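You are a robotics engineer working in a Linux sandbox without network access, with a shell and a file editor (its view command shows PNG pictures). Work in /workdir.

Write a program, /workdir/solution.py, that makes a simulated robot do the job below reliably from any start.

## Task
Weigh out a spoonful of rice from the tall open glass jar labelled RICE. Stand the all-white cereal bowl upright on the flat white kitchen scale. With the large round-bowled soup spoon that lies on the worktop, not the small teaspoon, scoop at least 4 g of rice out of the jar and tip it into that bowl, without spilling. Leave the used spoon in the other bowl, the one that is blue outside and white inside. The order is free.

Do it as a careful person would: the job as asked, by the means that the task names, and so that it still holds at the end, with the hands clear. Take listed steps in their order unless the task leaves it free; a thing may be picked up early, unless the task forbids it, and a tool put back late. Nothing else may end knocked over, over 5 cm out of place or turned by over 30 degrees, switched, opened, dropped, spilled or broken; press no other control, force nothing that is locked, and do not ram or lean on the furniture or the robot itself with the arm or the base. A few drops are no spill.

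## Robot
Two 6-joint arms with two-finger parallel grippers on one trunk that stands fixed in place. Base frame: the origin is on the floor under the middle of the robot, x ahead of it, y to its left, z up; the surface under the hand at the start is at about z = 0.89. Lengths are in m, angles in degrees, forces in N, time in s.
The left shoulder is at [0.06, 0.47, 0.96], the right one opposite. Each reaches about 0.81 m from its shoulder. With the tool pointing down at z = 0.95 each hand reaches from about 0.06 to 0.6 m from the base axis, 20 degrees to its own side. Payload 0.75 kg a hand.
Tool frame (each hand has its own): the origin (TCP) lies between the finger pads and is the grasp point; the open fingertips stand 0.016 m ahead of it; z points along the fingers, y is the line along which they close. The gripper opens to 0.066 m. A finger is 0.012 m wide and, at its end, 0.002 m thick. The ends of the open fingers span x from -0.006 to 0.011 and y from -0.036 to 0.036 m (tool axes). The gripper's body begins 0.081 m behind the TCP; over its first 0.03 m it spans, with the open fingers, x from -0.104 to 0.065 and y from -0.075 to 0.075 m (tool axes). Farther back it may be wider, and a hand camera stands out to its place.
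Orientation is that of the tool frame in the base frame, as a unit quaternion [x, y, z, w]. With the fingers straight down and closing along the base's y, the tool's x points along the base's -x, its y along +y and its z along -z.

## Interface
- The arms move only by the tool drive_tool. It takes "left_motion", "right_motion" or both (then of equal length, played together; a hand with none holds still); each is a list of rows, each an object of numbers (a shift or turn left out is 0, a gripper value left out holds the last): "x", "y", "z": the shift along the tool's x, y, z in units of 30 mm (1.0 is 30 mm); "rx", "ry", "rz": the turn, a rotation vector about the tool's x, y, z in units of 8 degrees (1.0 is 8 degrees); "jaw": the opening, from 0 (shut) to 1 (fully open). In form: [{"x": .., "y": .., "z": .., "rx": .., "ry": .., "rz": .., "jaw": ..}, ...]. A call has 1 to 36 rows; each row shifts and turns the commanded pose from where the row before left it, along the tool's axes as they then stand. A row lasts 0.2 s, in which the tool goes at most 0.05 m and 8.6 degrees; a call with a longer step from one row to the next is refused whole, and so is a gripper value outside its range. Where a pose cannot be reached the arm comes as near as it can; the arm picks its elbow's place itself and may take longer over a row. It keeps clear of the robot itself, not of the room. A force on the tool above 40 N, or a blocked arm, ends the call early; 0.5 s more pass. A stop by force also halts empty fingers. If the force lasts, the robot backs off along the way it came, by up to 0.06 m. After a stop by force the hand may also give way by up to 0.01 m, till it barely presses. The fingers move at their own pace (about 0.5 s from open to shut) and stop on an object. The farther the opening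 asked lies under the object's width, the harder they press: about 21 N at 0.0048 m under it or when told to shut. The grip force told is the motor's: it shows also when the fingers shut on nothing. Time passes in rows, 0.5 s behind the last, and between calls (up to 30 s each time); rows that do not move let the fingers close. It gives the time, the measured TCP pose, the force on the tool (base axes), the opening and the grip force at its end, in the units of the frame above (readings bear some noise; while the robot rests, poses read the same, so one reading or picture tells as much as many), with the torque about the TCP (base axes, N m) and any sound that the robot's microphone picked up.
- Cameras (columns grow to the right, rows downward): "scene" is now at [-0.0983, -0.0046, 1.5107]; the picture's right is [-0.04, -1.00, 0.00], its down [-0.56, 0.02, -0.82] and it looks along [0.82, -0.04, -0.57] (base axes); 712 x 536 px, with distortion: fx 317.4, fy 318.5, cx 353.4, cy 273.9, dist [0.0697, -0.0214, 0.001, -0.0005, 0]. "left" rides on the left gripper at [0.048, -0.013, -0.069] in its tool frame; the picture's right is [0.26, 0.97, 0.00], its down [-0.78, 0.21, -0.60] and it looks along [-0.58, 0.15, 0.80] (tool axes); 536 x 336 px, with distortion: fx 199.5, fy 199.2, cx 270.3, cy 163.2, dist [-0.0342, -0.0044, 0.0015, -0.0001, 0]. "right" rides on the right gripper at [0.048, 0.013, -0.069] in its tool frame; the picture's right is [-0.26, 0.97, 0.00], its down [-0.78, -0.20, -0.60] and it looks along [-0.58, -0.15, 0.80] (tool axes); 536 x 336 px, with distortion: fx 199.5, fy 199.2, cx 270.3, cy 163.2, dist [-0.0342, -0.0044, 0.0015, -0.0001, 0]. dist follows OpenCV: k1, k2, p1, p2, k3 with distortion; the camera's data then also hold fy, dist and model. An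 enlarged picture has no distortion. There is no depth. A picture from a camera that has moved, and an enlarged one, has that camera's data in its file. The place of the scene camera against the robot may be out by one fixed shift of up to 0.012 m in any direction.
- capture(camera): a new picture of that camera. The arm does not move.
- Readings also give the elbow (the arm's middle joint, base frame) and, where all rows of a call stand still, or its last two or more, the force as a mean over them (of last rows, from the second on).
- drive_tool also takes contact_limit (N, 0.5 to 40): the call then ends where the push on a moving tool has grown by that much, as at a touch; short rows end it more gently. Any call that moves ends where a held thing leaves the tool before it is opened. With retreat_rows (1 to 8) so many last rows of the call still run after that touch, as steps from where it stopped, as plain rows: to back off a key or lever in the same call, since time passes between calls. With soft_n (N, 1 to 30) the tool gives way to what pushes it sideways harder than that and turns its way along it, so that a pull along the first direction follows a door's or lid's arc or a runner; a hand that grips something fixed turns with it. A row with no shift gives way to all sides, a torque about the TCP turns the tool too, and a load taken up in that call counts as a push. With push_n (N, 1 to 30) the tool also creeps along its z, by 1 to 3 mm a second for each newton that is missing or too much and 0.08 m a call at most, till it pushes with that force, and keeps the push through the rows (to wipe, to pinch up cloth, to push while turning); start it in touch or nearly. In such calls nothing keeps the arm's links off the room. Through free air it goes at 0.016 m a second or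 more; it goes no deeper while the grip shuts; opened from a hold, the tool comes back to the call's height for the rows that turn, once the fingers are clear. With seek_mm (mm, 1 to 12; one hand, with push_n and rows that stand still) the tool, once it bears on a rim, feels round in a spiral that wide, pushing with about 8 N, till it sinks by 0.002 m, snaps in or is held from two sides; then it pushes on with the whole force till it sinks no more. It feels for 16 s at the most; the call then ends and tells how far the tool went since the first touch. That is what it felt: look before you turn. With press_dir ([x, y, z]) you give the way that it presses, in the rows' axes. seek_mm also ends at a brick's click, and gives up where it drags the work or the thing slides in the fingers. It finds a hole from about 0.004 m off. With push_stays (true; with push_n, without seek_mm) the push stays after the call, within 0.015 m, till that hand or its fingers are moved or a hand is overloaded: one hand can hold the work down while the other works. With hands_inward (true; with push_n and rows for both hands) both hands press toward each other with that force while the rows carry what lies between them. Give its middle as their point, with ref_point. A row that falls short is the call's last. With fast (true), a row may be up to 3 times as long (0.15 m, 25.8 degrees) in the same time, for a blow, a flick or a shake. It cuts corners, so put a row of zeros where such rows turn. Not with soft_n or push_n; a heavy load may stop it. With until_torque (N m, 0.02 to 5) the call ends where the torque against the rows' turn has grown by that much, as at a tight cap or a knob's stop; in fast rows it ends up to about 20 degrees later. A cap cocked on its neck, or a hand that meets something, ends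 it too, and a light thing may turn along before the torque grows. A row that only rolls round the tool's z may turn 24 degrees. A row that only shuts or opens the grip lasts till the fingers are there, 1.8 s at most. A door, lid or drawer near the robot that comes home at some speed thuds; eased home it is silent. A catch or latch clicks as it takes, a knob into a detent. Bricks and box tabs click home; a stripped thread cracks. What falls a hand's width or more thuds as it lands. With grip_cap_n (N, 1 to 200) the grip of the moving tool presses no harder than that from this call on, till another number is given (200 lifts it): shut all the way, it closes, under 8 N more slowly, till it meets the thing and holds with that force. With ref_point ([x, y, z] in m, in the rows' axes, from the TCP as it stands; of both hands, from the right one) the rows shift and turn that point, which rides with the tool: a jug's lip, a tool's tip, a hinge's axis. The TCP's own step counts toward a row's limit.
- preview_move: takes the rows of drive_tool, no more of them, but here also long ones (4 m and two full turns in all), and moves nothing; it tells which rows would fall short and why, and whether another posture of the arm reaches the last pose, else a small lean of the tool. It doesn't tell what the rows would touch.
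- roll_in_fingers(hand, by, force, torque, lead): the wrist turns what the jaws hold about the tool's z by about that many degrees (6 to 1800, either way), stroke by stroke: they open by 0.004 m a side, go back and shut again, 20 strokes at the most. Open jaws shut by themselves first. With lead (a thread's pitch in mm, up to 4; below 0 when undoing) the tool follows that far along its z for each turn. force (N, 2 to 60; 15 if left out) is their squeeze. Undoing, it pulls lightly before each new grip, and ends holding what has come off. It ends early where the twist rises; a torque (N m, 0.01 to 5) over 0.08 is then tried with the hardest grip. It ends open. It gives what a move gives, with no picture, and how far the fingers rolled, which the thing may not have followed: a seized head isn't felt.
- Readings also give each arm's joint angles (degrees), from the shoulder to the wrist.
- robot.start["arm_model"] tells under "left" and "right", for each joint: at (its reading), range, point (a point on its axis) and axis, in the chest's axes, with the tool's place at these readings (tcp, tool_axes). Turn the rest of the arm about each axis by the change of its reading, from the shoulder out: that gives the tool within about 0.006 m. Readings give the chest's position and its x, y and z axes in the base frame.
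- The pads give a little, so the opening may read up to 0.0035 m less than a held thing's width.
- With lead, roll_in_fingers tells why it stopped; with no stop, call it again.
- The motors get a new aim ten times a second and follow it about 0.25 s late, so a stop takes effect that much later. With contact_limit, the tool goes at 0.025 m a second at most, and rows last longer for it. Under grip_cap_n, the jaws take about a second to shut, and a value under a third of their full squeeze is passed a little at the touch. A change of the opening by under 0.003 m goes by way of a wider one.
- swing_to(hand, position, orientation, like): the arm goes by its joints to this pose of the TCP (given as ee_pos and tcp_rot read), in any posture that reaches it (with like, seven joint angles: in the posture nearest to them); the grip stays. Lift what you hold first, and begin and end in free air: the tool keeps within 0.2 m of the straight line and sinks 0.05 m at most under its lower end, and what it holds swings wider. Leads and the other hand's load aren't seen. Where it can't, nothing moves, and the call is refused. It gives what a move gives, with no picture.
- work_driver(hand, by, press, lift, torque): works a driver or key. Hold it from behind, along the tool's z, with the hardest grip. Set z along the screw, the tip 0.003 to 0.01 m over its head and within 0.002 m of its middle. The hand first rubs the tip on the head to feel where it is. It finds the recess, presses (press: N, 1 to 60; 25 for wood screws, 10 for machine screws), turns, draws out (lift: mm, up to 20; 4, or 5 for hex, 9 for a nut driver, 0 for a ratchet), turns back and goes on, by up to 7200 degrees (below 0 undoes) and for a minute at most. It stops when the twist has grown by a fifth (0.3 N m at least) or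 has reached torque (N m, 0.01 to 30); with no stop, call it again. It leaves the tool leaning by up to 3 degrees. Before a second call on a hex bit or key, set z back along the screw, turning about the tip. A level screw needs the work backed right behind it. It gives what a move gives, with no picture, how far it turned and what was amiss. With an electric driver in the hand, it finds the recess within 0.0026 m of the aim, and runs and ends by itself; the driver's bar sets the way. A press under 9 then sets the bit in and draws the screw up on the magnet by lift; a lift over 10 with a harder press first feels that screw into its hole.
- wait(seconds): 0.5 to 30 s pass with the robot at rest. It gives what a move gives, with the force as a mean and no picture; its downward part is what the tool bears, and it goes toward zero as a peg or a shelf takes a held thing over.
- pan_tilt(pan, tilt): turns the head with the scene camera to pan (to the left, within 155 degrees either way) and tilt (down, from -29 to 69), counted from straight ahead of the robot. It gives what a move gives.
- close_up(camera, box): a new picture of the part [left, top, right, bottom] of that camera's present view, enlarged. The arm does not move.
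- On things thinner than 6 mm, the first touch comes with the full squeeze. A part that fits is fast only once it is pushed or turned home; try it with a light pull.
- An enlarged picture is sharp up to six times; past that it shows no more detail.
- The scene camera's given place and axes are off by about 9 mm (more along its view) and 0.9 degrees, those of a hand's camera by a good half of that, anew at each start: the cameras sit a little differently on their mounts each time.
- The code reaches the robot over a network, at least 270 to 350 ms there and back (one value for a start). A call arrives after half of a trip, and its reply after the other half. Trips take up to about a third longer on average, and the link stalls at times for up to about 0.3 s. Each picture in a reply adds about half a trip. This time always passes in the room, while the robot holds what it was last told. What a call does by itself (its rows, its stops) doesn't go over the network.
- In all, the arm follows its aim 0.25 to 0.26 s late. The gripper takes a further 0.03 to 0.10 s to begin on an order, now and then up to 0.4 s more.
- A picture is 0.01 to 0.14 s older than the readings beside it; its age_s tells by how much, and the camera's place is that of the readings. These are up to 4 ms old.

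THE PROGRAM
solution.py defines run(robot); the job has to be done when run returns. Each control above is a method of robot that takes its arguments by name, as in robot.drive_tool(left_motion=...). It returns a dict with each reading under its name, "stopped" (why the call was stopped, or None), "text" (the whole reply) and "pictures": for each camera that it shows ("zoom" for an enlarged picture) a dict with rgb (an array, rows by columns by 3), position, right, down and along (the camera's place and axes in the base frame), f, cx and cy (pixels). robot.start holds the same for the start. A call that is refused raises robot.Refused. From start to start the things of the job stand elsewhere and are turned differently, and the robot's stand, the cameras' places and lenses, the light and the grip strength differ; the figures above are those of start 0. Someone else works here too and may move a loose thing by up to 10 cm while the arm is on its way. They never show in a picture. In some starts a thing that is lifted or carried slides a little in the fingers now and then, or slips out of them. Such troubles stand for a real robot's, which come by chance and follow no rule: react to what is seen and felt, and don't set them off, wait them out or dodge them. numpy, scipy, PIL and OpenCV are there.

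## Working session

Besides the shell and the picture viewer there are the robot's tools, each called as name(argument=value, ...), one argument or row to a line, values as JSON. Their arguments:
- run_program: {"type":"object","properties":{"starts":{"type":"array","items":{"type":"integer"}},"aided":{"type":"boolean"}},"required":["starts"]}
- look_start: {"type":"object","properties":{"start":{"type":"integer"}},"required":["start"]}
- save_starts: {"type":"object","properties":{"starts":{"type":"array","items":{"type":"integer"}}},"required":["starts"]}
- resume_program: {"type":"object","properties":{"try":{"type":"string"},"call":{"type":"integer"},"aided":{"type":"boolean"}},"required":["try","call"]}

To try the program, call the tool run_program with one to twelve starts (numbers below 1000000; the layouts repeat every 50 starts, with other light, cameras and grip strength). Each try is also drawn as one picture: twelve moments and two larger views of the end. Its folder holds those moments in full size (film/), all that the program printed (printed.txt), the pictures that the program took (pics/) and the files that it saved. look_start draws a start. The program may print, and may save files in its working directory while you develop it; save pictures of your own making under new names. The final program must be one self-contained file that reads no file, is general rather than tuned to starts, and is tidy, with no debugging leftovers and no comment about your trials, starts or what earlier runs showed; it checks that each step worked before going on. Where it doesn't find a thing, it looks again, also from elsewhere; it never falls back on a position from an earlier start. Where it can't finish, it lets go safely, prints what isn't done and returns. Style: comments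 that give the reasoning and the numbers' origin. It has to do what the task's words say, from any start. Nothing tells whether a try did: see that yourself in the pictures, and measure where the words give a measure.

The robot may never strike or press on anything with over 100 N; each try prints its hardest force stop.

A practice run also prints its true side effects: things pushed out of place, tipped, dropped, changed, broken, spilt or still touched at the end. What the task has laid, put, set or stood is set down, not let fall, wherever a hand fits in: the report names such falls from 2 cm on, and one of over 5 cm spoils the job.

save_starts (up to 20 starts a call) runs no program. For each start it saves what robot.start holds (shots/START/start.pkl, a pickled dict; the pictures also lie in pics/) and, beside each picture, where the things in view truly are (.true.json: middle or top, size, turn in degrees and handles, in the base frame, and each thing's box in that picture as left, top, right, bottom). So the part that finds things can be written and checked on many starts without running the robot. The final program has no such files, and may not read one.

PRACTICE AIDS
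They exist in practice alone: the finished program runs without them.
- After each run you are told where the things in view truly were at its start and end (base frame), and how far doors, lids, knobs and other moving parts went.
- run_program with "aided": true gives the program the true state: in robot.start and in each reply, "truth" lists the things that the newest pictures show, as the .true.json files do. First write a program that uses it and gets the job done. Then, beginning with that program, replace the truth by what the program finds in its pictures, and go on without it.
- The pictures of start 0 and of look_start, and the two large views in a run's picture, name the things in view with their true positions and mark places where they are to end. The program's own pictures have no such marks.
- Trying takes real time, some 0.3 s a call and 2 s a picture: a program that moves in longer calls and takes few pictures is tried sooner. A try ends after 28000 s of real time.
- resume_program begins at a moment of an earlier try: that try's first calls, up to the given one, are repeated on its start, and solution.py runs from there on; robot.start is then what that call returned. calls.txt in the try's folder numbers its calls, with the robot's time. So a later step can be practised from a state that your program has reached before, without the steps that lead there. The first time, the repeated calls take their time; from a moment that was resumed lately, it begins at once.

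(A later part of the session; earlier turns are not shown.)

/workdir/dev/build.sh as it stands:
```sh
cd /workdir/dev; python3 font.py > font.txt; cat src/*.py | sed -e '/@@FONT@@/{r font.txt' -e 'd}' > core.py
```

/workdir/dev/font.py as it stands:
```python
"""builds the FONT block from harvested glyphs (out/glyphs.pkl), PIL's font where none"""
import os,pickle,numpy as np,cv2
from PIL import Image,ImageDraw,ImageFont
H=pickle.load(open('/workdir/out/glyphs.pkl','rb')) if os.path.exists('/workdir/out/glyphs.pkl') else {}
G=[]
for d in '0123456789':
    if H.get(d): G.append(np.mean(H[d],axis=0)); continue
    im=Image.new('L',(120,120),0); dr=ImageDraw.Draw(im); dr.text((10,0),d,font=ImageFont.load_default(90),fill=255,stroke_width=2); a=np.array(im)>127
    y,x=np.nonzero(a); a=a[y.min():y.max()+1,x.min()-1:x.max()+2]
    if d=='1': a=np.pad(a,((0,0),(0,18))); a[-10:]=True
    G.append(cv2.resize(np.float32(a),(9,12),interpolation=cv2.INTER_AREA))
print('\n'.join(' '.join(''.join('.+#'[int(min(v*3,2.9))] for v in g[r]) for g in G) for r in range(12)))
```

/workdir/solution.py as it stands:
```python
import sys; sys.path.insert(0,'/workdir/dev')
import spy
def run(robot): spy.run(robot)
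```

```bash
cd /workdir/dev/src; cat d_arm.py e_eyes.py
```

```text
# -------------------------------------------------------------------- arms
# Link lengths and joint ranges are those of the robot's arm model. The joints
# are, from the shoulder out: yaw, lift, elbow, wrist roll, wrist pitch, twist.

UPPER_ARM, FOREARM, WRIST_TO_TCP, ELBOW_OFFSET = 0.3059, 0.300, 0.200, 11.31
LOWEST = np.array([-175, -104, 2, -175, -105, -175])
HIGHEST = np.array([175, 70, 178, 175, 126, 175])
# By friction each joint trails its aim by so much, whichever way it last moved (from moves to and fro).
FRICTION = np.array([0.25, 0.65, 0.43, 0.42, 0.28, 0.15])
DOWN = np.diag([-1.0, 1, -1, 1])
# Points on the hand in the tool's axes: fingertips, fingers, rail, camera and bracket, wrist.
HAND_POINTS = np.r_[lattice((0,), (-0.025, 0.025), (0.016,)), lattice((-0.015, 0.015), (-0.04, 0.04), (-0.04,)),
                    lattice((-0.035, 0.035), np.linspace(-0.075, 0.075, 5), (-0.081, -0.12)),
                    lattice((-0.11, -0.07, 0.06), (-0.025, 0.025), (-0.078, -0.12)),
                    lattice((-0.035, 0.035), (-0.035, 0.035), (-0.16, -0.22))]


class Arm:
    """One arm. pose is the tool as it is read, aim the tool as it is commanded."""

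    def __init__(self, robot, side):
        self.robot, self.side = robot, side
        self.outward = 1 if side == "left" else -1
        self.shoulder = np.array([0.06, 0.47 * self.outward, 0.96])
        self.signs = np.array([-self.outward, 1, 1, -self.outward, 1, -self.outward])
        self.load = None  # points of what the fingers hold, in the tool's axes
        self.held_gap = 0.0
        self.heading = np.zeros(6)  # which way each joint last moved
        self.note(robot.start)
        self.aim = self.pose

    def note(self, reply):
        self.pose = shift(reply[self.side + "_ee_pos"])
        self.pose[:3, :3] = Rotation.from_quat(reply[self.side + "_tcp_rot"]).as_matrix()
        self.gap, self.squeeze = reply[self.side + "_finger_gap"], reply[self.side + "_finger_force"]
        self.joints = np.delete(reply[self.side + "_joint angles"], 2) * self.signs

    def facing(self, T):
        """T turned about its own z so that its x points away from the shoulder."""
        return T @ rot("z", bearing(T[:3, :3].T @ ((place(T) - self.shoulder) * (1, 1, 0))))

    def tool_at(self, joints):
        yaw, lift, elbow, roll, pitch, twist = joints
        return (shift(self.shoulder) @ rot("z", yaw) @ rot("y", lift + ELBOW_OFFSET) @ shift(0, 0, UPPER_ARM)
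                @ rot("y", elbow - ELBOW_OFFSET) @ shift(0, 0, FOREARM)
                @ rot("z", roll) @ rot("y", pitch) @ rot("z", twist) @ shift(0, 0, WRIST_TO_TCP))

    def solve(self, T, roll=None, spare=1.0):
        """The joints for a tool pose, or None.

        Of the wrist's two postures, that nearer to a given roll is taken, else the
        one pitched forward unless it needs a large roll. With spare 1, room is left
        at all limits for the sag and for corrections, and the wrist keeps off its
        straight posture, where the arm can't follow a line.
        """
        wrist = apply(T, (0, 0, -WRIST_TO_TCP)) - self.shoulder
        span = norm(wrist)
        if not 0.13 + 0.03 * spare < span < UPPER_ARM + FOREARM - 0.001 - 0.011 * spare:
            return None
        a, b = UPPER_ARM, FOREARM
        lift = np.degrees(np.arccos(wrist[2] / span) - np.arccos((a * a + span * span - b * b) / (2 * a * span)))
        bend = np.degrees(np.arccos((span * span - a * a - b * b) / (2 * a * b)))
        M = rot("y", -lift - bend) @ rot("z", -bearing(wrist)) @ T
        joints = np.array([bearing(wrist), lift - ELBOW_OFFSET, bend + ELBOW_OFFSET, bearing(M[:2, 2]),
                           np.degrees(np.arccos(np.clip(M[2, 2], -1, 1))), bearing((-M[2, 0], M[2, 1]))])
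        if abs(joints[3]) > 125 if roll is None else abs(wrap(joints[3] - roll)) > 90:
            joints[3:] = wrap(joints[3] + 180), -joints[4], wrap(joints[5] + 180)
        room = np.minimum(joints - LOWEST, HIGHEST - joints).min()
        return joints if room > 1 + 7 * spare and abs(joints[4]) >= 13 * spare else None

    def follows(self, poses, roll=None, spare=1.0):
        """Whether the arm can go through these close-set poses with no joint winding past its end."""
        last = None
        for T in poses:
            joints = self.solve(T, roll, spare)
            if joints is None or last is not None and np.abs(joints - last).max() > 200:
                return False
            last, roll = joints, joints[3]
        return True

    def clearance(self, poses, posts, load=None):
        points = HAND_POINTS if load is None else np.r_[HAND_POINTS, load]
        return distance_to(np.vstack([apply(T, points) for T in poses]), posts).min()

    def pinches(self):
        return self.squeeze > 5 and self.gap > 0.001

    def holds(self):
        """Whether the fingers have their load as they took it."""
        return self.pinches() and abs(self.gap - self.held_gap) < 0.004

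    def check(self, reply):
        self.note(reply)
        if reply["stopped"]:
            self.aim = self.pose
        if self.load is not None and not self.holds():
            self.note(self.robot.wait(seconds=1.0))  # fingers that gave way for a moment shut again
            if not self.holds():
                raise Setback(f"the {self.side} hand lost its hold")
        if reply["stopped"]:
            raise Setback(f"the {self.side} arm was stopped: {reply['stopped']}")

    def swing(self, joints):
        T = self.tool_at(joints)
        try:
            reply = self.robot.swing_to(hand=self.side, position=place(T).tolist(),
                                        orientation=Rotation.from_matrix(T[:3, :3]).as_quat().tolist(),
                                        like=np.insert(joints * self.signs, 2, 0).tolist())
        except self.robot.Refused as refusal:
            if np.abs(joints - self.joints).max() < 30:
                raise Setback(f"the {self.side} arm can't get there: {refusal}")
            self.swing((self.joints + joints) / 2)  # shorter arcs keep nearer to the straight line
            return self.swing(joints)
        self.aim, self.heading = T, np.clip((joints - self.joints) / 3, -1, 1)
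        self.check(reply)

    def travel(self, goal, posts):
        """Swing to a pose, drawing back and outward at the shoulder as far as it takes to clear everything."""
        start, end = self.joints, self.solve(goal, spare=0)
        if end is None:
            raise Setback(f"a pose is out of the {self.side} arm's reach")
        posts = np.r_[posts, [(0, 0, 9, TABLE)]]
        routes = []
        dodges = [np.array([out * self.outward, -back, 0, 0, 0, 0]) for out, back in
                  ((0, 0), (0, 10), (0, 20), (0, 32), (15, 20), (20, 35))]
        for pair in sorted(product(dodges, repeat=2), key=lambda pair: np.abs(pair).sum()):
            stops = [start] + [q + dodge for q, dodge in zip((start, end), pair) if dodge.any()] + [end]
            if min(q[1] for q in stops) < LOWEST[1] + 5:
                continue
            way = [self.tool_at(q) for a, b in zip(stops, stops[1:]) for q in np.linspace(a, b, 12)]
            # Near its ends a route can't have more room than the ends have.
            slack = np.min([self.clearance([T], posts, self.load) - min(0.05, *(
                self.clearance([E], posts, self.load) + 0.2 * norm(place(T) - place(E)) for E in (way[0], way[-1])))
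                for T in way])
            routes.append((slack, stops))
            if slack > -0.003:
                break
        slack, stops = max(routes, key=lambda route: route[0])
        if slack < -0.025:
            raise Setback(f"the {self.side} arm has no free way")
        for joints in stops[1:]:
            self.swing(joints)

    def drive(self, aims, jaw=None, **options):
        """One row for each aim, or more where that step is too long for one."""
        aims = between([self.aim] + aims, 0.04, 8)[1:]
        for first in range(0, len(aims), 36):
            rows = []
            for aim in aims[first:first + 36]:
                step, self.aim = inv(self.aim) @ aim, aim
                values = np.r_[place(step) / 0.03, turn_of(step) / 8].tolist()
                rows.append(dict(zip(("x", "y", "z", "rx", "ry", "rz"), values), **({} if jaw is None else {"jaw": jaw})))
            self.check(self.robot.drive_tool(**{self.side + "_motion": rows}, **options))

    def glide(self, goals, hold=np.eye(4), speed=0.06, turn=20, jaw=None):
        """Take the frame that rides at hold on the tool through the goals, on straight lines.

        The aim leads each joint by its friction. What else it now lies off the
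        reading is the sag of the soft joints, and that is kept up too.
        """
        path = [T @ inv(hold) for T in between([self.pose @ hold] + goals, 0.2 * speed, 0.2 * turn)]
        aims, heading, last = [], self.heading, None
        for T in path:
            roll = (self.joints if last is None else last)[3]
            joints = next((q for q in (self.solve(T, r, spare=0) for r in (roll, roll + 180)) if q is not None), None)
            if joints is None:
                raise Setback(f"a move is out of the {self.side} arm's reach")
            if last is not None:
                heading = np.clip(heading + (joints - last) / 0.1, -1, 1)
            aims.append(self.tool_at(joints + FRICTION * heading))
            last = joints
        sag, lean = place(self.aim) - place(aims[0]), rot(turn_of(self.aim @ inv(aims[0])))
        if norm(sag) > 0.045:
            raise Setback(f"the {self.side} arm doesn't follow its aim")
        self.heading = heading
        self.drive([shift(place(T) + sag) @ lean @ shift(-place(T)) @ T for T in aims[1:]], jaw)

    def reach(self, goal, hold=np.eye(4), within=0.003, **pace):
        """Glide to a goal, and make up twice at most for what friction leaves over."""
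        self.glide([goal], hold, **pace)
        for _ in range(2):
            if norm(place(self.pose @ hold) - place(goal)) > within:
                self.glide([goal], hold, speed=0.04)

    def rise(self, distance):
        """Draw back, half upward and half along the fingers."""
        way = unit((0, 0, 1) - self.pose[:3, 2])
        self.drive([shift(d * way) @ self.aim for d in np.linspace(0, distance, 9)[1:]])

    def set_jaw(self, opening):
        self.drive([self.aim] * 4, jaw=opening)

    def press_down(self, force, most):
        """Creep down till something bears the hand with that force."""
        top = self.pose[2, 3]
        while top - self.pose[2, 3] < most:
            before = place(self.pose)
            self.drive([self.aim] * 10, push_n=force, press_dir=(-self.aim[2, :3]).tolist())
            self.aim = shift(place(self.pose) - before) @ self.aim
            if before[2] - self.pose[2, 3] < 0.002:
                return
        raise Setback(f"the {self.side} hand met nothing on its way down")

    def grip(self, load):
        self.set_jaw(0.0)
        if not 0.001 < self.gap < 0.016:
            raise Setback(f"the {self.side} hand missed its grip")
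        self.load, self.held_gap = load, self.gap

    def release(self, opening):
        self.load = None
        self.set_jaw(opening)

    def camera_pose(self, eye, target):
        """The tool pose that holds the hand's camera upright at eye, looking at target."""
        s = self.outward
        mount = shift(0.048, -0.013 * s, -0.069)
        mount[:3, :3] = Rotation.from_matrix(np.c_[(0.26 * s, 0.97, 0), (-0.78, 0.21 * s, -0.6),
                                                   (-0.58, 0.15 * s, 0.8)]).as_matrix()
        ahead = unit(np.subtract(target, eye))
        right = unit(np.cross(ahead, (0, 0, 1)))
        camera = shift(eye)
        camera[:3, :3] = np.c_[right, np.cross(ahead, right), ahead]
        return camera @ inv(mount)


# ------------------------------------------------------------ finding things

# turn, roll: how far it may be turned or lie on its side, either way; least: the
# support that a true find has; test: what tells it from other things of its shape.
Kind = namedtuple("Kind", "shape height turn roll least test")
KINDS = {
    "white bowl": Kind(bowl_shape, BOWL_HEIGHT, 0, 0, 0.40, lambda view, T: blueness(view, T) < 0.15),
    "blue bowl": Kind(bowl_shape, BOWL_HEIGHT, 0, 0, 0.40, lambda view, T: blueness(view, T) > 0.15),
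    "jar": Kind(jar_shape, RING_HEIGHT, 0, 0, 0.40, lambda view, T: graininess(view, T) > 0.1),
    "scale": Kind(scale_shape, SCALE_HEIGHT, 45, 0, 0.40, lambda view, T: True),
    "spoon": Kind(spoon_shape, DISH[2], 180, 18, 0.55, lambda view, T: darkness(view, T) < 0.72),
}
RIMS = {"jar": ring_shape, "white bowl": bowl_shape, "blue bowl": bowl_shape}
# Where things are looked for, as middle and half size: as far as both hands reach, or the left one.
WORKTOP, LEFT_WORKTOP = ((0.48, 0.0), (0.30, 0.62)), ((0.47, 0.3), (0.25, 0.33))


def around(shape, T, margin):
    """Points that enclose a thing's outline with a margin."""
    outline = apply(T, shape(apply(inv(T), (0, 0, 1.5)))[:, :3])
    return np.vstack([outline + margin * side for side in np.r_[np.eye(3), -np.eye(3)]])


class Eyes:
    """The cameras, and where the things were last seen."""

    def __init__(self, robot):
        self.robot = robot
        self.offset = np.zeros(3)  # from the scene camera's given place to its true one
        self.wide, self.seen = {}, {}
        self.forget_calibration()

    def forget_calibration(self):
        self.fix = {"scene": shift(self.offset), "left": np.eye(4), "right": np.eye(4)}
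        self.calibrated = False

    def correct(self, error):
        """Shift the scene camera, and with it what it has seen along the worktop."""
        self.offset = self.offset + error
        self.seen.update({name: shift(error[:2], 0) @ T for name, T in self.seen.items()})
        self.forget_calibration()

    def turn_head(self, pan, tilt):
        self.robot.pan_tilt(pan=pan, tilt=tilt)
        self.forget_calibration()

    def look(self, camera):
        self.wide[camera] = View(self.robot.capture(camera=camera)["pictures"][camera], self.fix[camera])
        return self.wide[camera]

    def close_up(self, camera, points):
        """An enlarged picture of the points, from a camera that hasn't moved since its last look."""
        reply = self.robot.close_up(camera=camera, box=self.wide[camera].box_round(points))
        return View(reply["pictures"]["zoom"], self.fix[camera])

    def search(self, name, camera):
        """Look for a thing all over the worktop; tell whether it was found."""
        kind, wide = KINDS[name], self.wide[camera]
        z = TABLE + kind.height
        lean = 2 if camera == "scene" else 6  # how far that camera's axes may be off
        middle, half = LEFT_WORKTOP if name == "spoon" else WORKTOP
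        if name == "spoon" and camera == "scene":  # its handle is thinner than a pixel of the whole picture
            wide = self.close_up(camera, lattice(*np.c_[np.subtract(middle, half), np.add(middle, half)], (z,)))
        likely = fit([wide], kind.shape, shift(middle, z), (*half, 0, 0, 0, kind.turn),
                     coarse=0.007, fine=0.002, tries=30000 + 600 * kind.turn)
        for _, rough in [f for f in likely if kind.test(wide, f[1])][:4]:
            view = self.close_up(camera, around(kind.shape, rough, 0.025))
            support, T = fit([view], kind.shape, rough, (0.03, 0.03, 0.03, lean + kind.roll, lean, min(kind.turn, 8)))[0]
            if support > kind.least and kind.test(view, T):
                if (name, camera) == ("scale", "scene"):  # large enough to tell the camera's true height
                    self.correct(np.array([0, 0, z - T[2, 3]]))
                    T[2, 3] = z
                # Its height is known better than its distance.
                ray = place(T) - view.eye
                self.seen[name] = shift(view.eye + ray * (z - view.eye[2]) / ray[2]) @ rot("z", bearing(T[:2, 0]))
                return True
        return False

    def posts(self, but=()):
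        """The things as upright cylinders to keep clear of."""
        posts = []
        for name, T in self.seen.items():
            if name in but or name == "spoon":
                continue
            if name == "scale":
                posts += [(*apply(T, (x, 0, 0))[:2], 0.1, T[2, 3]) for x in (-0.06, 0.025)]
            else:
                posts.append((*T[:2, 3], JAR_RADIUS, JAR_TOP) if name == "jar" else (*T[:2, 3], BOWL_RADIUS, T[2, 3]))
        return np.reshape(posts, (-1, 4))

    def clutter(self):
        """Posts for whatever else darkens the worktop near the spoon, taken to be as tall as a mug."""
        view, spoon = self.wide["scene"], self.seen["spoon"]
        steps = np.arange(-0.4, 0.4, 0.015)
        cells = lattice(steps, steps, (TABLE,)) + place(spoon) * (1, 1, 0)
        cells = cells[cells[:, 0] > self.front_edge() + 0.01]
        grey = view.sample(cv2.blur(view.rgb, (5, 5)), cells).mean(1)
        cells = cells[(0 < grey) & (grey < 0.5 * np.median(grey[norm(cells - place(spoon), axis=1) < 0.2]))]
        known = np.r_[self.posts(), [(*apply(spoon, (x, 0, 0))[:2], 0.02, TABLE) for x in np.linspace(0, -0.15, 6)]]
        for share in np.linspace(0, 0.3, 12):  # leave out what the known things hide
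            cells = cells[distance_to(cells + share * (view.eye - cells), known) > 0.02]
        return np.c_[cells[:, :2], np.tile((0.01, TABLE + 0.1), (len(cells), 1))]

    def front_edge(self):
        """The worktop reaches at least as far forward as the scale that stands on it."""
        return apply(self.seen["scale"], (SCALE_FRONT, 0, 0))[0]

    def calibrate(self):
        """Make the scene camera and the right hand's camera agree, by the three rims that both see.

        The rims are level and of known size and height, which leaves only a common
        shift and turn along the worktop open; the cameras' given poses settle that.
        """
        self.forget_calibration()
        cameras, names, sightings = ("scene", "right"), list(RIMS), []
        for c, camera in enumerate(cameras):
            eye, lean = self.look(camera).eye, (2, 7)[c]
            for n, name in enumerate(names):
                doubt = 0.03 + np.radians(lean) * norm(place(self.seen[name]) - eye)
                view = self.close_up(camera, around(RIMS[name], self.seen[name], doubt))
                support, T = fit([view], RIMS[name], self.seen[name], (doubt, doubt, doubt, lean, lean, 0), tries=60000)[0]
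                if support > 0.35:
                    sightings.append((c, n, T))
        if len(sightings) < 2 * len(names):
            raise Setback("the two cameras don't both see the jar and the bowls")
        eyes = [self.wide[camera].eye for camera in cameras]

        def unpack(x):
            fixes = [shift(eye + p[:3]) @ rot(p[3:]) @ shift(-eye) for eye, p in zip(eyes, x[:12].reshape(2, 6))]
            return fixes, [shift(d, 0) @ self.seen[name] for name, d in zip(names, x[12:].reshape(-1, 2))]

        def misfits(x):
            fixes, rims = unpack(x)
            out = [x[:12] / np.repeat([0.009, 0.9, 0.012, 4], 3)]  # how far each camera's pose tends to be off
            for c, n, T in sightings:
                miss, ray = apply(fixes[c], place(T)) - place(rims[n]), unit(place(T) - eyes[c])
                # A rim's direction is seen to 0.5 mm, its distance to 10 mm, its tilt to 1 degree.
                out += [(miss - 0.95 * ray * (miss @ ray)) / 0.0005, (fixes[c] @ T)[:2, 2] / np.radians(1)]
            return np.hstack(out)

        result = least_squares(misfits, np.zeros(12 + 2 * len(names)))
        if np.abs(result.fun).max() > 5:
            raise Setback("the two cameras disagree")
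        fixes, rims = unpack(result.x)
        self.seen.update(zip(names, rims))
        for camera, fix in zip(cameras, fixes):
            self.fix[camera] = fix @ self.fix[camera]
            self.wide[camera] = View(self.wide[camera].picture, self.fix[camera])
        self.calibrated = True

    def spoon_at(self, name, guess, spread):
        """The held spoon's pose over a rim, or None; the rim must still be in place."""
        rim = self.seen[name]
        points = np.r_[around(RIMS[name], rim, 0.015), around(held_spoon_shape, guess, spread[0])]
        views = [self.close_up(camera, points) for camera in ("scene", "right")]
        support, T = fit(views, RIMS[name], rim, (0.015, 0.015, 0, 0, 0, 0), tries=1000)[0]
        if support < 0.4:
            raise Setback(f"the {name} is no longer where it was")
        self.seen[name] = T
        support, T = fit(views, held_spoon_shape, guess, spread, tries=40000)[0]
        if name == "jar":  # its mouth leaves only millimetres, so each camera must show the spoon well
            support = min(view.shows(held_spoon_shape, T) for view in views)
        return T if support > 0.4 else None

    def sees_spoon_near(self, guess):
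        view = self.close_up("scene", around(spoon_shape, guess, 0.04))
        return fit([view], spoon_shape, guess, (0.025, 0.025, 0.02, 25, 10, 30), tries=60000)[0][0] > 0.4

    def read_scale(self, camera):
        """The grams on the display, or None."""
        self.look(camera)
        view = self.close_up(camera, around(display_shape, self.seen["scale"], 0.02))
        support, T = fit([view], display_shape, self.seen["scale"], (0.03, 0.03, 0.02, 0, 0, 4))[0]
        return grams_on(view, T) if support > 0.6 else None
```

```bash
cd /workdir/dev/src; cat f_job.py
```

```text
# ------------------------------------------------------------------ the job

LEAST_GRAMS = 5  # two readings rounded to the gram that lie 5 apart are at least 4 g apart
MOST_SPOONFULS, MOST_SETBACKS = 8, 12
BLIND_GRAMS = 2  # what a spoonful is counted as if the display can't be read: a third of a full one
STEEPEST = 53  # a dive at this pitch brings up about 9 g, one at 47 degrees 5 g
CARRY_Z = JAR_TOP + 0.055  # the spoon may truly be 0.02 m lower than it is read
CARRY_PITCH = 8  # rice stays on the spoon far beyond this, and the wrist keeps off its straight posture

# The pinch on the white bowl's rim, leaning with its wall, in the frame of the rim facing away from the arm.
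RIM_GRIP = shift(-0.061, 0, -0.008) @ rot("y", -18) @ rot("z", 90) @ DOWN
FINGERTIPS = np.array([0.008, 0, 0.016])  # their corner that meets the worktop first
GRIP_X = -0.103  # here the handle is wide enough not to roll, and still 6 mm off the worktop
BOWL_POINTS = np.r_[ring(BOWL_RADIUS)[::6], ring(0.03, -BOWL_HEIGHT)[::12]]


def spoon_grip(lean, turned=0, x=GRIP_X, tilt=0):
    """The tool in the spoon's frame: fingertips on the worktop, leaning toward the dish and tilted sideways."""
    return (shift(x, 0, 0.0003 * abs(tilt) - DISH[2]) @ rot("x", tilt) @ rot("y", -lean) @ rot("z", turned)
            @ DOWN @ shift(-FINGERTIPS))


# Grips from above, the surest first; the others make room beside the jar.
UPRIGHT_GRIPS = [spoon_grip(lean, turned, x, tilt) for x, tilt in ((GRIP_X, 0), (-0.085, 0), (-0.085, 12), (-0.085, -12))
                 for turned in (0, 180) for lean in (0, 20, -20)]


def lookout(spoon, grip):
    """A pose over a grip from which the hand's camera sees the dish; a hand turned round has to stand back."""
    return spoon @ shift(0.07 if grip[1, 1] < 0 else 0, 0, 0.065) @ grip


def lying_like(seen):
    """The spoon as a hand's camera saw it, but with the height and tilt that the worktop gives it."""
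    return shift(apply(seen, (GRIP_X, 0, 0))[:2], TABLE + DISH[2]) @ rot("z", bearing(seen[:2, 0])) @ shift(-GRIP_X, 0, 0)


def scoop_path(steepest):
    """The dish's way down into the jar and through the rice, as (forward, down from the mouth, pitch).

    The dish takes up only what its tip passes under, so it goes in at the near side
    and sweeps across, as deep as it can with the handle 4 mm off the mouth. The tip
    keeps as far off the wall, which widens under the neck.
    """
    def deepest(forward, pitch):
        handle = apply(rot("y", pitch), np.insert(HANDLE[:, :2], 1, 0, axis=1) - (0, 0, 0.0012 + 0.004))
        return np.interp(MOUTH_RADIUS + forward, -handle[:, 0], handle[:, 2])

    down = [(-0.006, 0, steepest - 10), (-0.009, 0.014, steepest)]
    sweep = [(s, deepest(s, p), p) for s, p in ((-0.009, steepest), (0.003, steepest), (0.017, steepest),
                                                (0.018, (steepest + 38) / 2), (0.017, 38), (0.011, 33))]
    return down, sweep + [(0.005, 0.013, 27), (0, -0.003, 20), (0, -0.03, CARRY_PITCH + 4)]


class Job:
    def __init__(self, robot):
        self.left, self.right, self.eyes = Arm(robot, "left"), Arm(robot, "right"), Eyes(robot)
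        self.seen = self.eyes.seen
        self.hold = None  # the spoon in the left tool's frame, as last seen
        self.empty = None  # the scale's reading with the empty bowl
        self.miss = np.zeros(2)  # how far from its place in the scene picture the hand last saw the white bowl
        self.pinch = None  # where the left tool took the spoon
        self.laid = None  # the spoon as it was laid, from the blue bowl's middle
        self.grams, self.spoonfuls, self.laden = 0, 0, False

    # Looking round

    def park(self, arm):
        """Beside the worktop's middle and high up, out of the scene camera's view."""
        if arm.load is None:
            arm.travel(shift(0.27, 0.6 * arm.outward, 1.2) @ rot("y", -20) @ DOWN, self.eyes.posts())
        else:
            self.carry(arm.facing(shift(0.42, 0.55, 1.15)) @ rot("y", CARRY_PITCH))

    def carry(self, goal):
        """Take the spoon somewhere; with rice on it, it goes straight and keeps level."""
        if self.laden:
            self.left.glide([goal], self.hold)
        else:
            self.left.travel(goal @ inv(self.hold), self.eyes.posts())

    def find(self, name):
        """Find a thing with the scene camera, else with the head turned, else with a free hand's camera."""
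        for head in (None, (20, 38), (-20, 38), (0, 42)):
            if head:
                self.eyes.turn_head(*head)
            self.eyes.look("scene")
            if self.eyes.search(name, "scene"):
                return
            if name == "spoon":  # it can lie behind the jar, and turning the head doesn't change that
                break
        for arm in (self.left,) if name == "spoon" else (self.left, self.right):
            if arm.load is not None:
                continue
            for x, y in ((0.36, 0.48), (0.30, 0.30)):
                arm.travel(arm.camera_pose((x, y * arm.outward, 1.2), (0.46, 0.28 * arm.outward, TABLE)), self.eyes.posts())
                self.eyes.look(arm.side)
                found = self.eyes.search(name, arm.side)
                if found:
                    break
            self.park(arm)
            if found:
                return
        raise Setback(f"the {name} isn't to be seen")

    def survey(self):
        self.park(self.right)
        self.park(self.left)
        self.eyes.turn_head(0, 42)
        for name in ("scale", "jar", "blue bowl"):
            self.find(name)
        self.find_white_bowl()

    def find_white_bowl(self):
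        """Tell whether it stands on the middle of the scale."""
        self.find("white bowl")
        bowl, eye = self.seen["white bowl"], self.eyes.wide["scene"].eye
        raised = shift((eye - place(bowl)) * SCALE_HEIGHT / (eye[2] - bowl[2, 3])) @ bowl
        if (np.abs(apply(inv(self.seen["scale"]), place(raised))[:2]) < 0.085).all():
            self.seen["white bowl"] = raised

    def bowl_is_on_scale(self):
        return apart(self.seen["white bowl"], self.seen["scale"]) < 0.03

    def steer(self, arm, name, thing, within):
        """A thing as the hand's own camera sees it; that is true to the fingers whatever the arm's error.

        The search is wide enough to find a thing that was moved, rather than a poor likeness in its old place.
        """
        kind = KINDS[name]
        spread = (0.12, 0.12, 0.025, 7 + kind.roll, 7, min(kind.turn, 15))
        support, T = fit([self.eyes.look(arm.side)], kind.shape, thing, spread, coarse=0.005, tries=150000)[0]
        if support < 0.42 or apart(T, thing) > within:
            raise Setback(f"the {name} is no longer where it was")
        return T

    # The white bowl

    def stand_bowl_on_scale(self):
        arm, eyes = self.right, self.eyes
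        bowl = arm.facing(self.seen["white bowl"])
        arm.set_jaw(1.0)
        arm.travel(bowl @ RIM_GRIP @ shift(0, 0, -0.09), eyes.posts())
        bowl = self.steer(arm, "white bowl", bowl, 0.1)
        # If it isn't where the scene camera saw it, it was moved, or that camera is off; then a new look gives the same.
        earlier, self.miss = self.miss, (place(bowl) - place(self.seen["white bowl"]))[:2]
        if min(norm(self.miss), norm(self.miss - earlier)) > 0.022:
            raise Setback("the white bowl isn't where it was seen")
        arm.reach(bowl @ RIM_GRIP @ shift(0, 0, -0.04), jaw=0.7)
        bowl = self.steer(arm, "white bowl", bowl, 0.02)
        eyes.correct((place(bowl) - place(self.seen["white bowl"])) * (1, 1, 0))
        arm.reach(bowl @ RIM_GRIP)
        arm.grip(apply(inv(RIM_GRIP), BOWL_POINTS))
        bowl = arm.facing(self.seen.pop("white bowl"))
        hold = inv(arm.pose) @ bowl

        def over_pan(height):
            middle = arm.facing(shift(0, 0, BOWL_HEIGHT + height) @ self.seen["scale"])
            for short in np.linspace(0, 0.025, 6):
                if arm.solve(middle @ shift(-short, 0, 0) @ inv(hold), spare=0.3) is not None:
                    break
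            return middle @ shift(-short, 0, 0)

        arm.reach(shift(0, 0, 0.05) @ bowl, hold, within=0.01, speed=0.04)
        arm.reach(over_pan(0.032), hold, within=0.01, speed=0.1)
        eyes.look("scene")
        eyes.search("scale", "scene")
        arm.reach(over_pan(0.032), hold, within=0.01)
        arm.reach(over_pan(0.012), hold, speed=0.04)
        arm.press_down(2, 0.05)
        arm.release(0.5)
        arm.glide([arm.pose @ shift(0, 0, -0.07)])
        self.seen["white bowl"] = shift(0, 0, BOWL_HEIGHT) @ self.seen["scale"]
        self.park(arm)
        self.find_white_bowl()
        if not self.bowl_is_on_scale():
            raise Setback("the white bowl doesn't stand on the middle of the scale")

    def post_second_eye(self):
        """Hold the right hand's camera to the right of the scale, looking across the scene camera's view."""
        pan = place(self.seen["scale"])
        self.right.set_jaw(1.0)
        self.right.travel(self.right.camera_pose(pan + (0.01, -0.3, 0.36), pan + (0.01, 0, 0.03)), self.eyes.posts())
        self.eyes.calibrate()

    # Taking the spoon

    def steepest_scoop(self, hold):
        """The steepest dive into the jar that the left arm reaches, with the spoon held so."""
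        for steepest in range(STEEPEST, 38, -2):
            if self.left.follows([self.in_jar(*p) @ inv(hold) for p in sum(scoop_path(steepest), [])]):
                return steepest
        return 0

    def can_grip(self, spoon, grip, posts):
        poses = between([lookout(spoon, grip), shift(0, 0, 0.03) @ spoon @ grip, spoon @ grip], 0.02, 10)
        return self.left.follows(poses) and self.left.clearance(poses, posts) > 0.015

    def take_spoon(self):
        """Take the spoon so that it can scoop; it is laid otherwise first if it has to be."""
        # The hand leans toward the dish so that it stands upright at the dive. Past
        # 52 degrees its camera would meet the worktop; a far jar needs all of that.
        grips = [spoon_grip(lean) for lean in (46, 52, 40, 34)]
        grips = [grip for grip in grips if self.steepest_scoop(inv(grip)) > 50] or [spoon_grip(52)]
        for _ in range(3):
            self.find("spoon")
            posts = np.r_[self.eyes.posts(), self.eyes.clutter()]
            self.sight_spoon(posts)
            grip = next((grip for grip in grips if self.can_grip(self.seen["spoon"], grip, posts)), None)
            if grip is not None:
                self.pinch_spoon(grip, posts)
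                return self.left.glide([shift(0, 0, 0.035) @ self.left.pose])
            self.turn_spoon(grips[0], posts)
            self.park(self.left)
        raise Setback("the spoon doesn't come to lie where it can be taken")

    def sight_spoon(self, posts):
        """Look at the spoon from just above it, with the hand that is to take it."""
        arm, spoon = self.left, self.seen["spoon"]
        arm.set_jaw(1.0)
        for above in (lookout(spoon, grip) for grip in UPRIGHT_GRIPS):
            if arm.solve(above) is not None and arm.clearance([above], posts) > 0.02:
                arm.travel(above, posts)
                self.seen["spoon"] = lying_like(self.steer(arm, "spoon", spoon, 0.05))
                return

    def pinch_spoon(self, grip, posts):
        arm, spoon = self.left, self.seen["spoon"]
        arm.travel(lookout(spoon, grip), posts)
        # The arm's error differs in this posture. A leaning hand's camera sees the spoon from
        # so low down that it tells only how far to the side it lies and where it points.
        support, seen = fit([self.eyes.look("left")], spoon_shape, spoon, (0.003, 0.03, 0.025, 20, 7, 10), tries=40000)[0]
        if support < 0.33:
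            raise Setback("the spoon is no longer where it was")
        self.pinch = lying_like(seen) @ grip
        arm.glide([shift(0, 0, 0.03) @ self.pinch], jaw=0.6)
        arm.reach(shift(0, 0, 0.012) @ self.pinch, speed=0.03)
        arm.press_down(4, 0.04)
        arm.drive([shift(0, 0, 0.003) @ arm.aim])  # eases the push, so that the fingertips can slide
        arm.grip(apply(inv(grip), SPOON_POINTS))
        self.hold, self.laden = inv(grip), False
        arm.glide([shift(0, 0, 0.025) @ arm.pose], speed=0.04)

    def put_spoon_down(self):
        """Lower the spoon the last bit onto the worktop, and let go."""
        self.left.press_down(4, 0.08)
        self.left.release(0.6)
        self.left.glide([shift(0, 0, 0.05) @ self.left.pose])

    def put_spoon_back(self):
        self.left.travel(shift(0, 0, 0.07) @ self.pinch, self.eyes.posts())
        self.left.glide([shift(0, 0, 0.025) @ self.pinch], speed=0.04)
        self.put_spoon_down()

    def turn_spoon(self, final_grip, posts):
        """Lay the spoon, held from above, where the leaning hand can take it."""
        arm, spoon = self.left, self.seen["spoon"]
        grips = [grip for grip in UPRIGHT_GRIPS if self.can_grip(spoon, grip, posts)]
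        pivot = shift(-0.075, 0, 0)
        start, ways = spoon @ pivot, []
        for move, askew in product(lattice(*[np.linspace(-0.12, 0.12, 9)] * 2, (0,)), (-60, -40, -25, 25)):
            end = arm.facing(shift(place(start) + move)) @ rot("z", askew)
            turn = wrap(bearing(end[:2, 0]) - bearing(start[:2, 0]))
            ways += [(norm(move) + 0.0004 * abs(t), move, t) for t in (turn, turn - 360 * np.sign(turn))]
        for _, move, turn in sorted(ways, key=lambda way: way[0]):
            way = [shift(k * move) @ start @ rot("z", k * turn) @ inv(pivot) for k in np.linspace(0, 1, 13)]
            swept, laid = np.vstack([apply(T, SPOON_POINTS) for T in way]), apply(way[-1], SPOON_POINTS)
            room = min(0.025, distance_to(apply(spoon, SPOON_POINTS), posts).min() - 0.002)
            if (laid[:, 0].min() < self.eyes.front_edge() + 0.03 or distance_to(swept, posts).min() < room
                    or distance_to(laid, posts).min() < 0.04
                    or not all(self.can_grip(shift(d) @ way[-1], final_grip, posts)
                               for d in lattice((-0.015, 0.015), (-0.015, 0.015), (0,)))):
                continue
            for grip in grips:
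                tools = [shift(0, 0, 0.025) @ T @ grip for T in way]
                if arm.follows(tools) and arm.clearance(tools, posts) > 0.015:
                    self.pinch_spoon(grip, posts)
                    error = shift(place(arm.pose) - place(tools[0]))
                    arm.glide([error @ T for T in tools], turn=35)
                    return self.put_spoon_down()
        raise Setback("there is no room to take the spoon")

    # Using the spoon

    def in_jar(self, forward, down, pitch):
        return self.left.facing(self.seen["jar"]) @ shift(forward, 0, MOUTH_OVER_RING - down) @ rot("y", pitch)

    def over_jar(self):
        return self.in_jar(0, JAR_TOP - CARRY_Z, CARRY_PITCH)

    def see_hold(self, name, doubt):
        """Look where the spoon truly is, within doubt (m) of where it should be; tell whether it was seen."""
        tool = self.left.pose
        T = self.eyes.spoon_at(name, tool @ self.hold, (doubt, doubt, doubt, 900 * doubt, 400 * doubt, 400 * doubt))
        if T is not None:
            self.hold = inv(tool) @ T
        return T is not None

    def must_see_hold(self, name):
        """Look twice; a spoon that has shifted too far in the fingers is put down, to be taken anew."""
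        for nudge in (0, 0.02):
            if nudge:
                self.left.glide([shift(0, 0, nudge) @ self.left.pose])
            if self.see_hold(name, 0.035):
                return
        self.put_spoon_back()
        raise Setback("the spoon wasn't seen where the hand should hold it")

    def scoop(self):
        arm = self.left
        if arm.gap < 0.006:  # the handle is so narrow only near the dish, where the fingers would meet the jar
            self.put_spoon_back()
            raise Setback("the spoon is held too short")
        self.carry(self.over_jar())
        self.must_see_hold("jar")
        level_hold, level_pitch = self.hold, CARRY_PITCH
        arm.reach(self.in_jar(-0.003, -0.032, 35), self.hold)
        if not self.see_hold("jar", 0.02):
            self.must_see_hold("jar")
        steepest = self.steepest_scoop(self.hold)
        if not steepest:
            raise Setback("the jar is too far off to scoop")
        down, rest = scoop_path(steepest)
        arm.reach(self.in_jar(-0.003, -0.028, 35), self.hold, speed=0.03)
        arm.glide([self.in_jar(*p) for p in down], self.hold, speed=0.03, turn=15)
        self.see_hold("jar", 0.01)
        # The arm's error changes with its posture: go from that of the steep spoon back to that of the level one.
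        steep_pitch, tools = down[-1][2], []
        for p in rest:
            share = np.clip((steep_pitch - p[2]) / (steep_pitch - level_pitch), 0, 1)
            tools.append(self.in_jar(*p) @ inv(blend(self.hold, level_hold, share)))
        self.hold, self.laden = level_hold, True
        arm.glide(tools, speed=0.025, turn=12)
        arm.glide([self.over_jar()], self.hold, speed=0.04)

    def best_path(self, path_of, options, posts):
        """Of the spoon's paths that the arm can follow, the first with ample room, else the roomiest."""
        best = (0.005, None)
        for option in options:
            tools = [T @ inv(self.hold) for T in between(path_of(*option), 0.03, 15)]
            if self.left.follows(tools):
                best = max(best, (self.left.clearance(tools, posts), option), key=lambda b: b[0])
                if best[0] > 0.035:
                    break
        if best[1] is None:
            raise Setback("the left hand has no room at the bowl")
        return best[1]

    def pour(self):
        arm = self.left

        def path(short, side, askew):
            # The rice leaves between 50 and 75 degrees of roll, by the lower edge and a
            # little forward. The rising pitch keeps the handle off the rim.
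            bowl = arm.facing(self.seen["white bowl"]) @ rot("z", askew) @ shift(-short, 0.013 * side, 0)
            above = bowl @ shift(-0.02, 0, CARRY_Z - bowl[2, 3]) @ rot("y", CARRY_PITCH)
            return [above] + [bowl @ shift(0, 0, z) @ rot("y", pitch) @ rot("x", side * roll) for z, pitch, roll in (
                (0.045, CARRY_PITCH, 0), (0.032, 10, 25), (0.025, 16, 50), (0.022, 21, 75), (0.022, 23, 100))]

        option = self.best_path(path, product((0.01, 0.03), (1, -1), (10, 5, 0, 20, 30, -10, 40, -20, 50, -30)),
                                self.eyes.posts())
        self.carry(path(*option)[0])
        self.see_hold("white bowl", 0.03)  # if the rice hides its outline, the hold seen at the jar is good enough
        poses = path(*option)
        arm.glide(poses, self.hold, speed=0.04, turn=18)
        self.spoonfuls, self.laden = self.spoonfuls + 1, False
        arm.glide([poses[-1]] * 4 + poses[::-1], self.hold, turn=35)
        self.park(arm)

    def weigh(self):
        """The scale's reading, or None if no camera can make it out."""
        for camera in ("scene", "scene", "right") if self.eyes.calibrated else ("scene",) * 3:
            grams = self.eyes.read_scale(camera)
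            if grams is not None:
                return grams
        return None

    def weigh_out_rice(self):
        while self.grams < LEAST_GRAMS and self.spoonfuls < MOST_SPOONFULS:
            if not self.laden:
                self.scoop()
            self.pour()
            now = self.weigh()
            self.grams = BLIND_GRAMS * self.spoonfuls if None in (now, self.empty) else now - self.empty

    def lay_spoon_in_blue_bowl(self):
        arm = self.left

        def path(pitch, askew):
            # The spoon comes to rest at a pitch of 29 degrees, its dish 0.016 m past the middle
            # and 0.034 m under the rim; a flatter one must be let go from higher up.
            bowl = arm.facing(self.seen["blue bowl"]) @ rot("z", askew)
            return [bowl @ shift(0.016, 0, z) @ rot("y", pitch) for z in (0.05, -0.028 + 0.0015 * (29 - pitch))]

        option = self.best_path(path, product((29, 25, 21), sorted(range(-70, 80, 10), key=abs)),
                                self.eyes.posts(but=["blue bowl"]))
        self.carry(path(*option)[0])
        self.must_see_hold("blue bowl")
        above, inside = path(*option)
        arm.glide([above, inside], self.hold, speed=0.04)
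        arm.reach(inside, self.hold)
        arm.release(0.4)
        self.laid, self.laden = inv(shift(place(self.seen["blue bowl"]))) @ path(29, option[1])[1], False
        arm.rise(0.07)

    def spoon_is_in_blue_bowl(self):
        if self.laid is not None and not self.eyes.sees_spoon_near(shift(place(self.seen["blue bowl"])) @ self.laid):
            self.laid = None
        return self.laid is not None

    # The whole

    def carry_on(self):
        """Look round, then do whatever is still to be done; tell whether there was nothing."""
        self.survey()
        bowl_stands, spoon_lies = self.bowl_is_on_scale(), self.spoon_is_in_blue_bowl()
        if not bowl_stands:
            self.stand_bowl_on_scale()
        if not self.spoonfuls:
            self.empty = self.weigh()
        if not spoon_lies:
            self.post_second_eye()
            if self.left.load is None:
                self.take_spoon()
            self.weigh_out_rice()
            self.lay_spoon_in_blue_bowl()
        return bowl_stands and spoon_lies

    def back_off(self, arm):
        """After a setback, rise clear of everything. The bowl is set down, and so is a spoon that has rolled."""
        rolled = False
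        if not arm.pinches():
            arm.load = None
        elif arm is self.right:
            arm.load = None
            with suppress(Setback):
                arm.press_down(2, 0.25)
        elif arm.load is not None:
            rolled, arm.held_gap = arm.gap < 0.003, arm.gap  # the handle is 2 mm thick
        with suppress(Setback):
            if arm.pose[2, 3] < CARRY_Z + 0.02:
                if arm.load is None:
                    arm.set_jaw(0.6)
                arm.rise(0.08)
        with suppress(Setback):
            if norm(place(arm.aim) - place(arm.pose)) > 0.03:
                arm.swing(arm.joints)  # brings a stray aim back to where the arm is
            if rolled:
                self.put_spoon_back()

    def give_up(self):
        """Get rid of the spoon gently, and take the hands away."""
        for way in (self.lay_spoon_in_blue_bowl, self.put_spoon_back):
            with suppress(Setback):
                if self.left.load is not None:
                    way()
        for arm in (self.left, self.right):
            with suppress(Setback):
                self.park(arm)

    def report(self):
        if not ("white bowl" in self.seen and "scale" in self.seen and self.bowl_is_on_scale()):
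            print("Not done: the white bowl doesn't stand on the scale.")
        if self.grams < LEAST_GRAMS:
            print(f"Not done: only {self.grams} g of rice are in the white bowl.")
        if self.laid is None:
            print("Not done: the spoon doesn't lie in the blue bowl.")


def run(robot):
    job = Job(robot)
    for _ in range(MOST_SETBACKS):
        try:
            if job.carry_on():
                break
        except Setback as setback:
            print("Setback:", setback)
            job.back_off(job.left)
            job.back_off(job.right)
    else:
        job.give_up()
    job.report()
```

```bash
cd /workdir/dev; sh build.sh; cp ../solution.py wrapper.py; python3 -c "import core"
```

```text
(no output)
```

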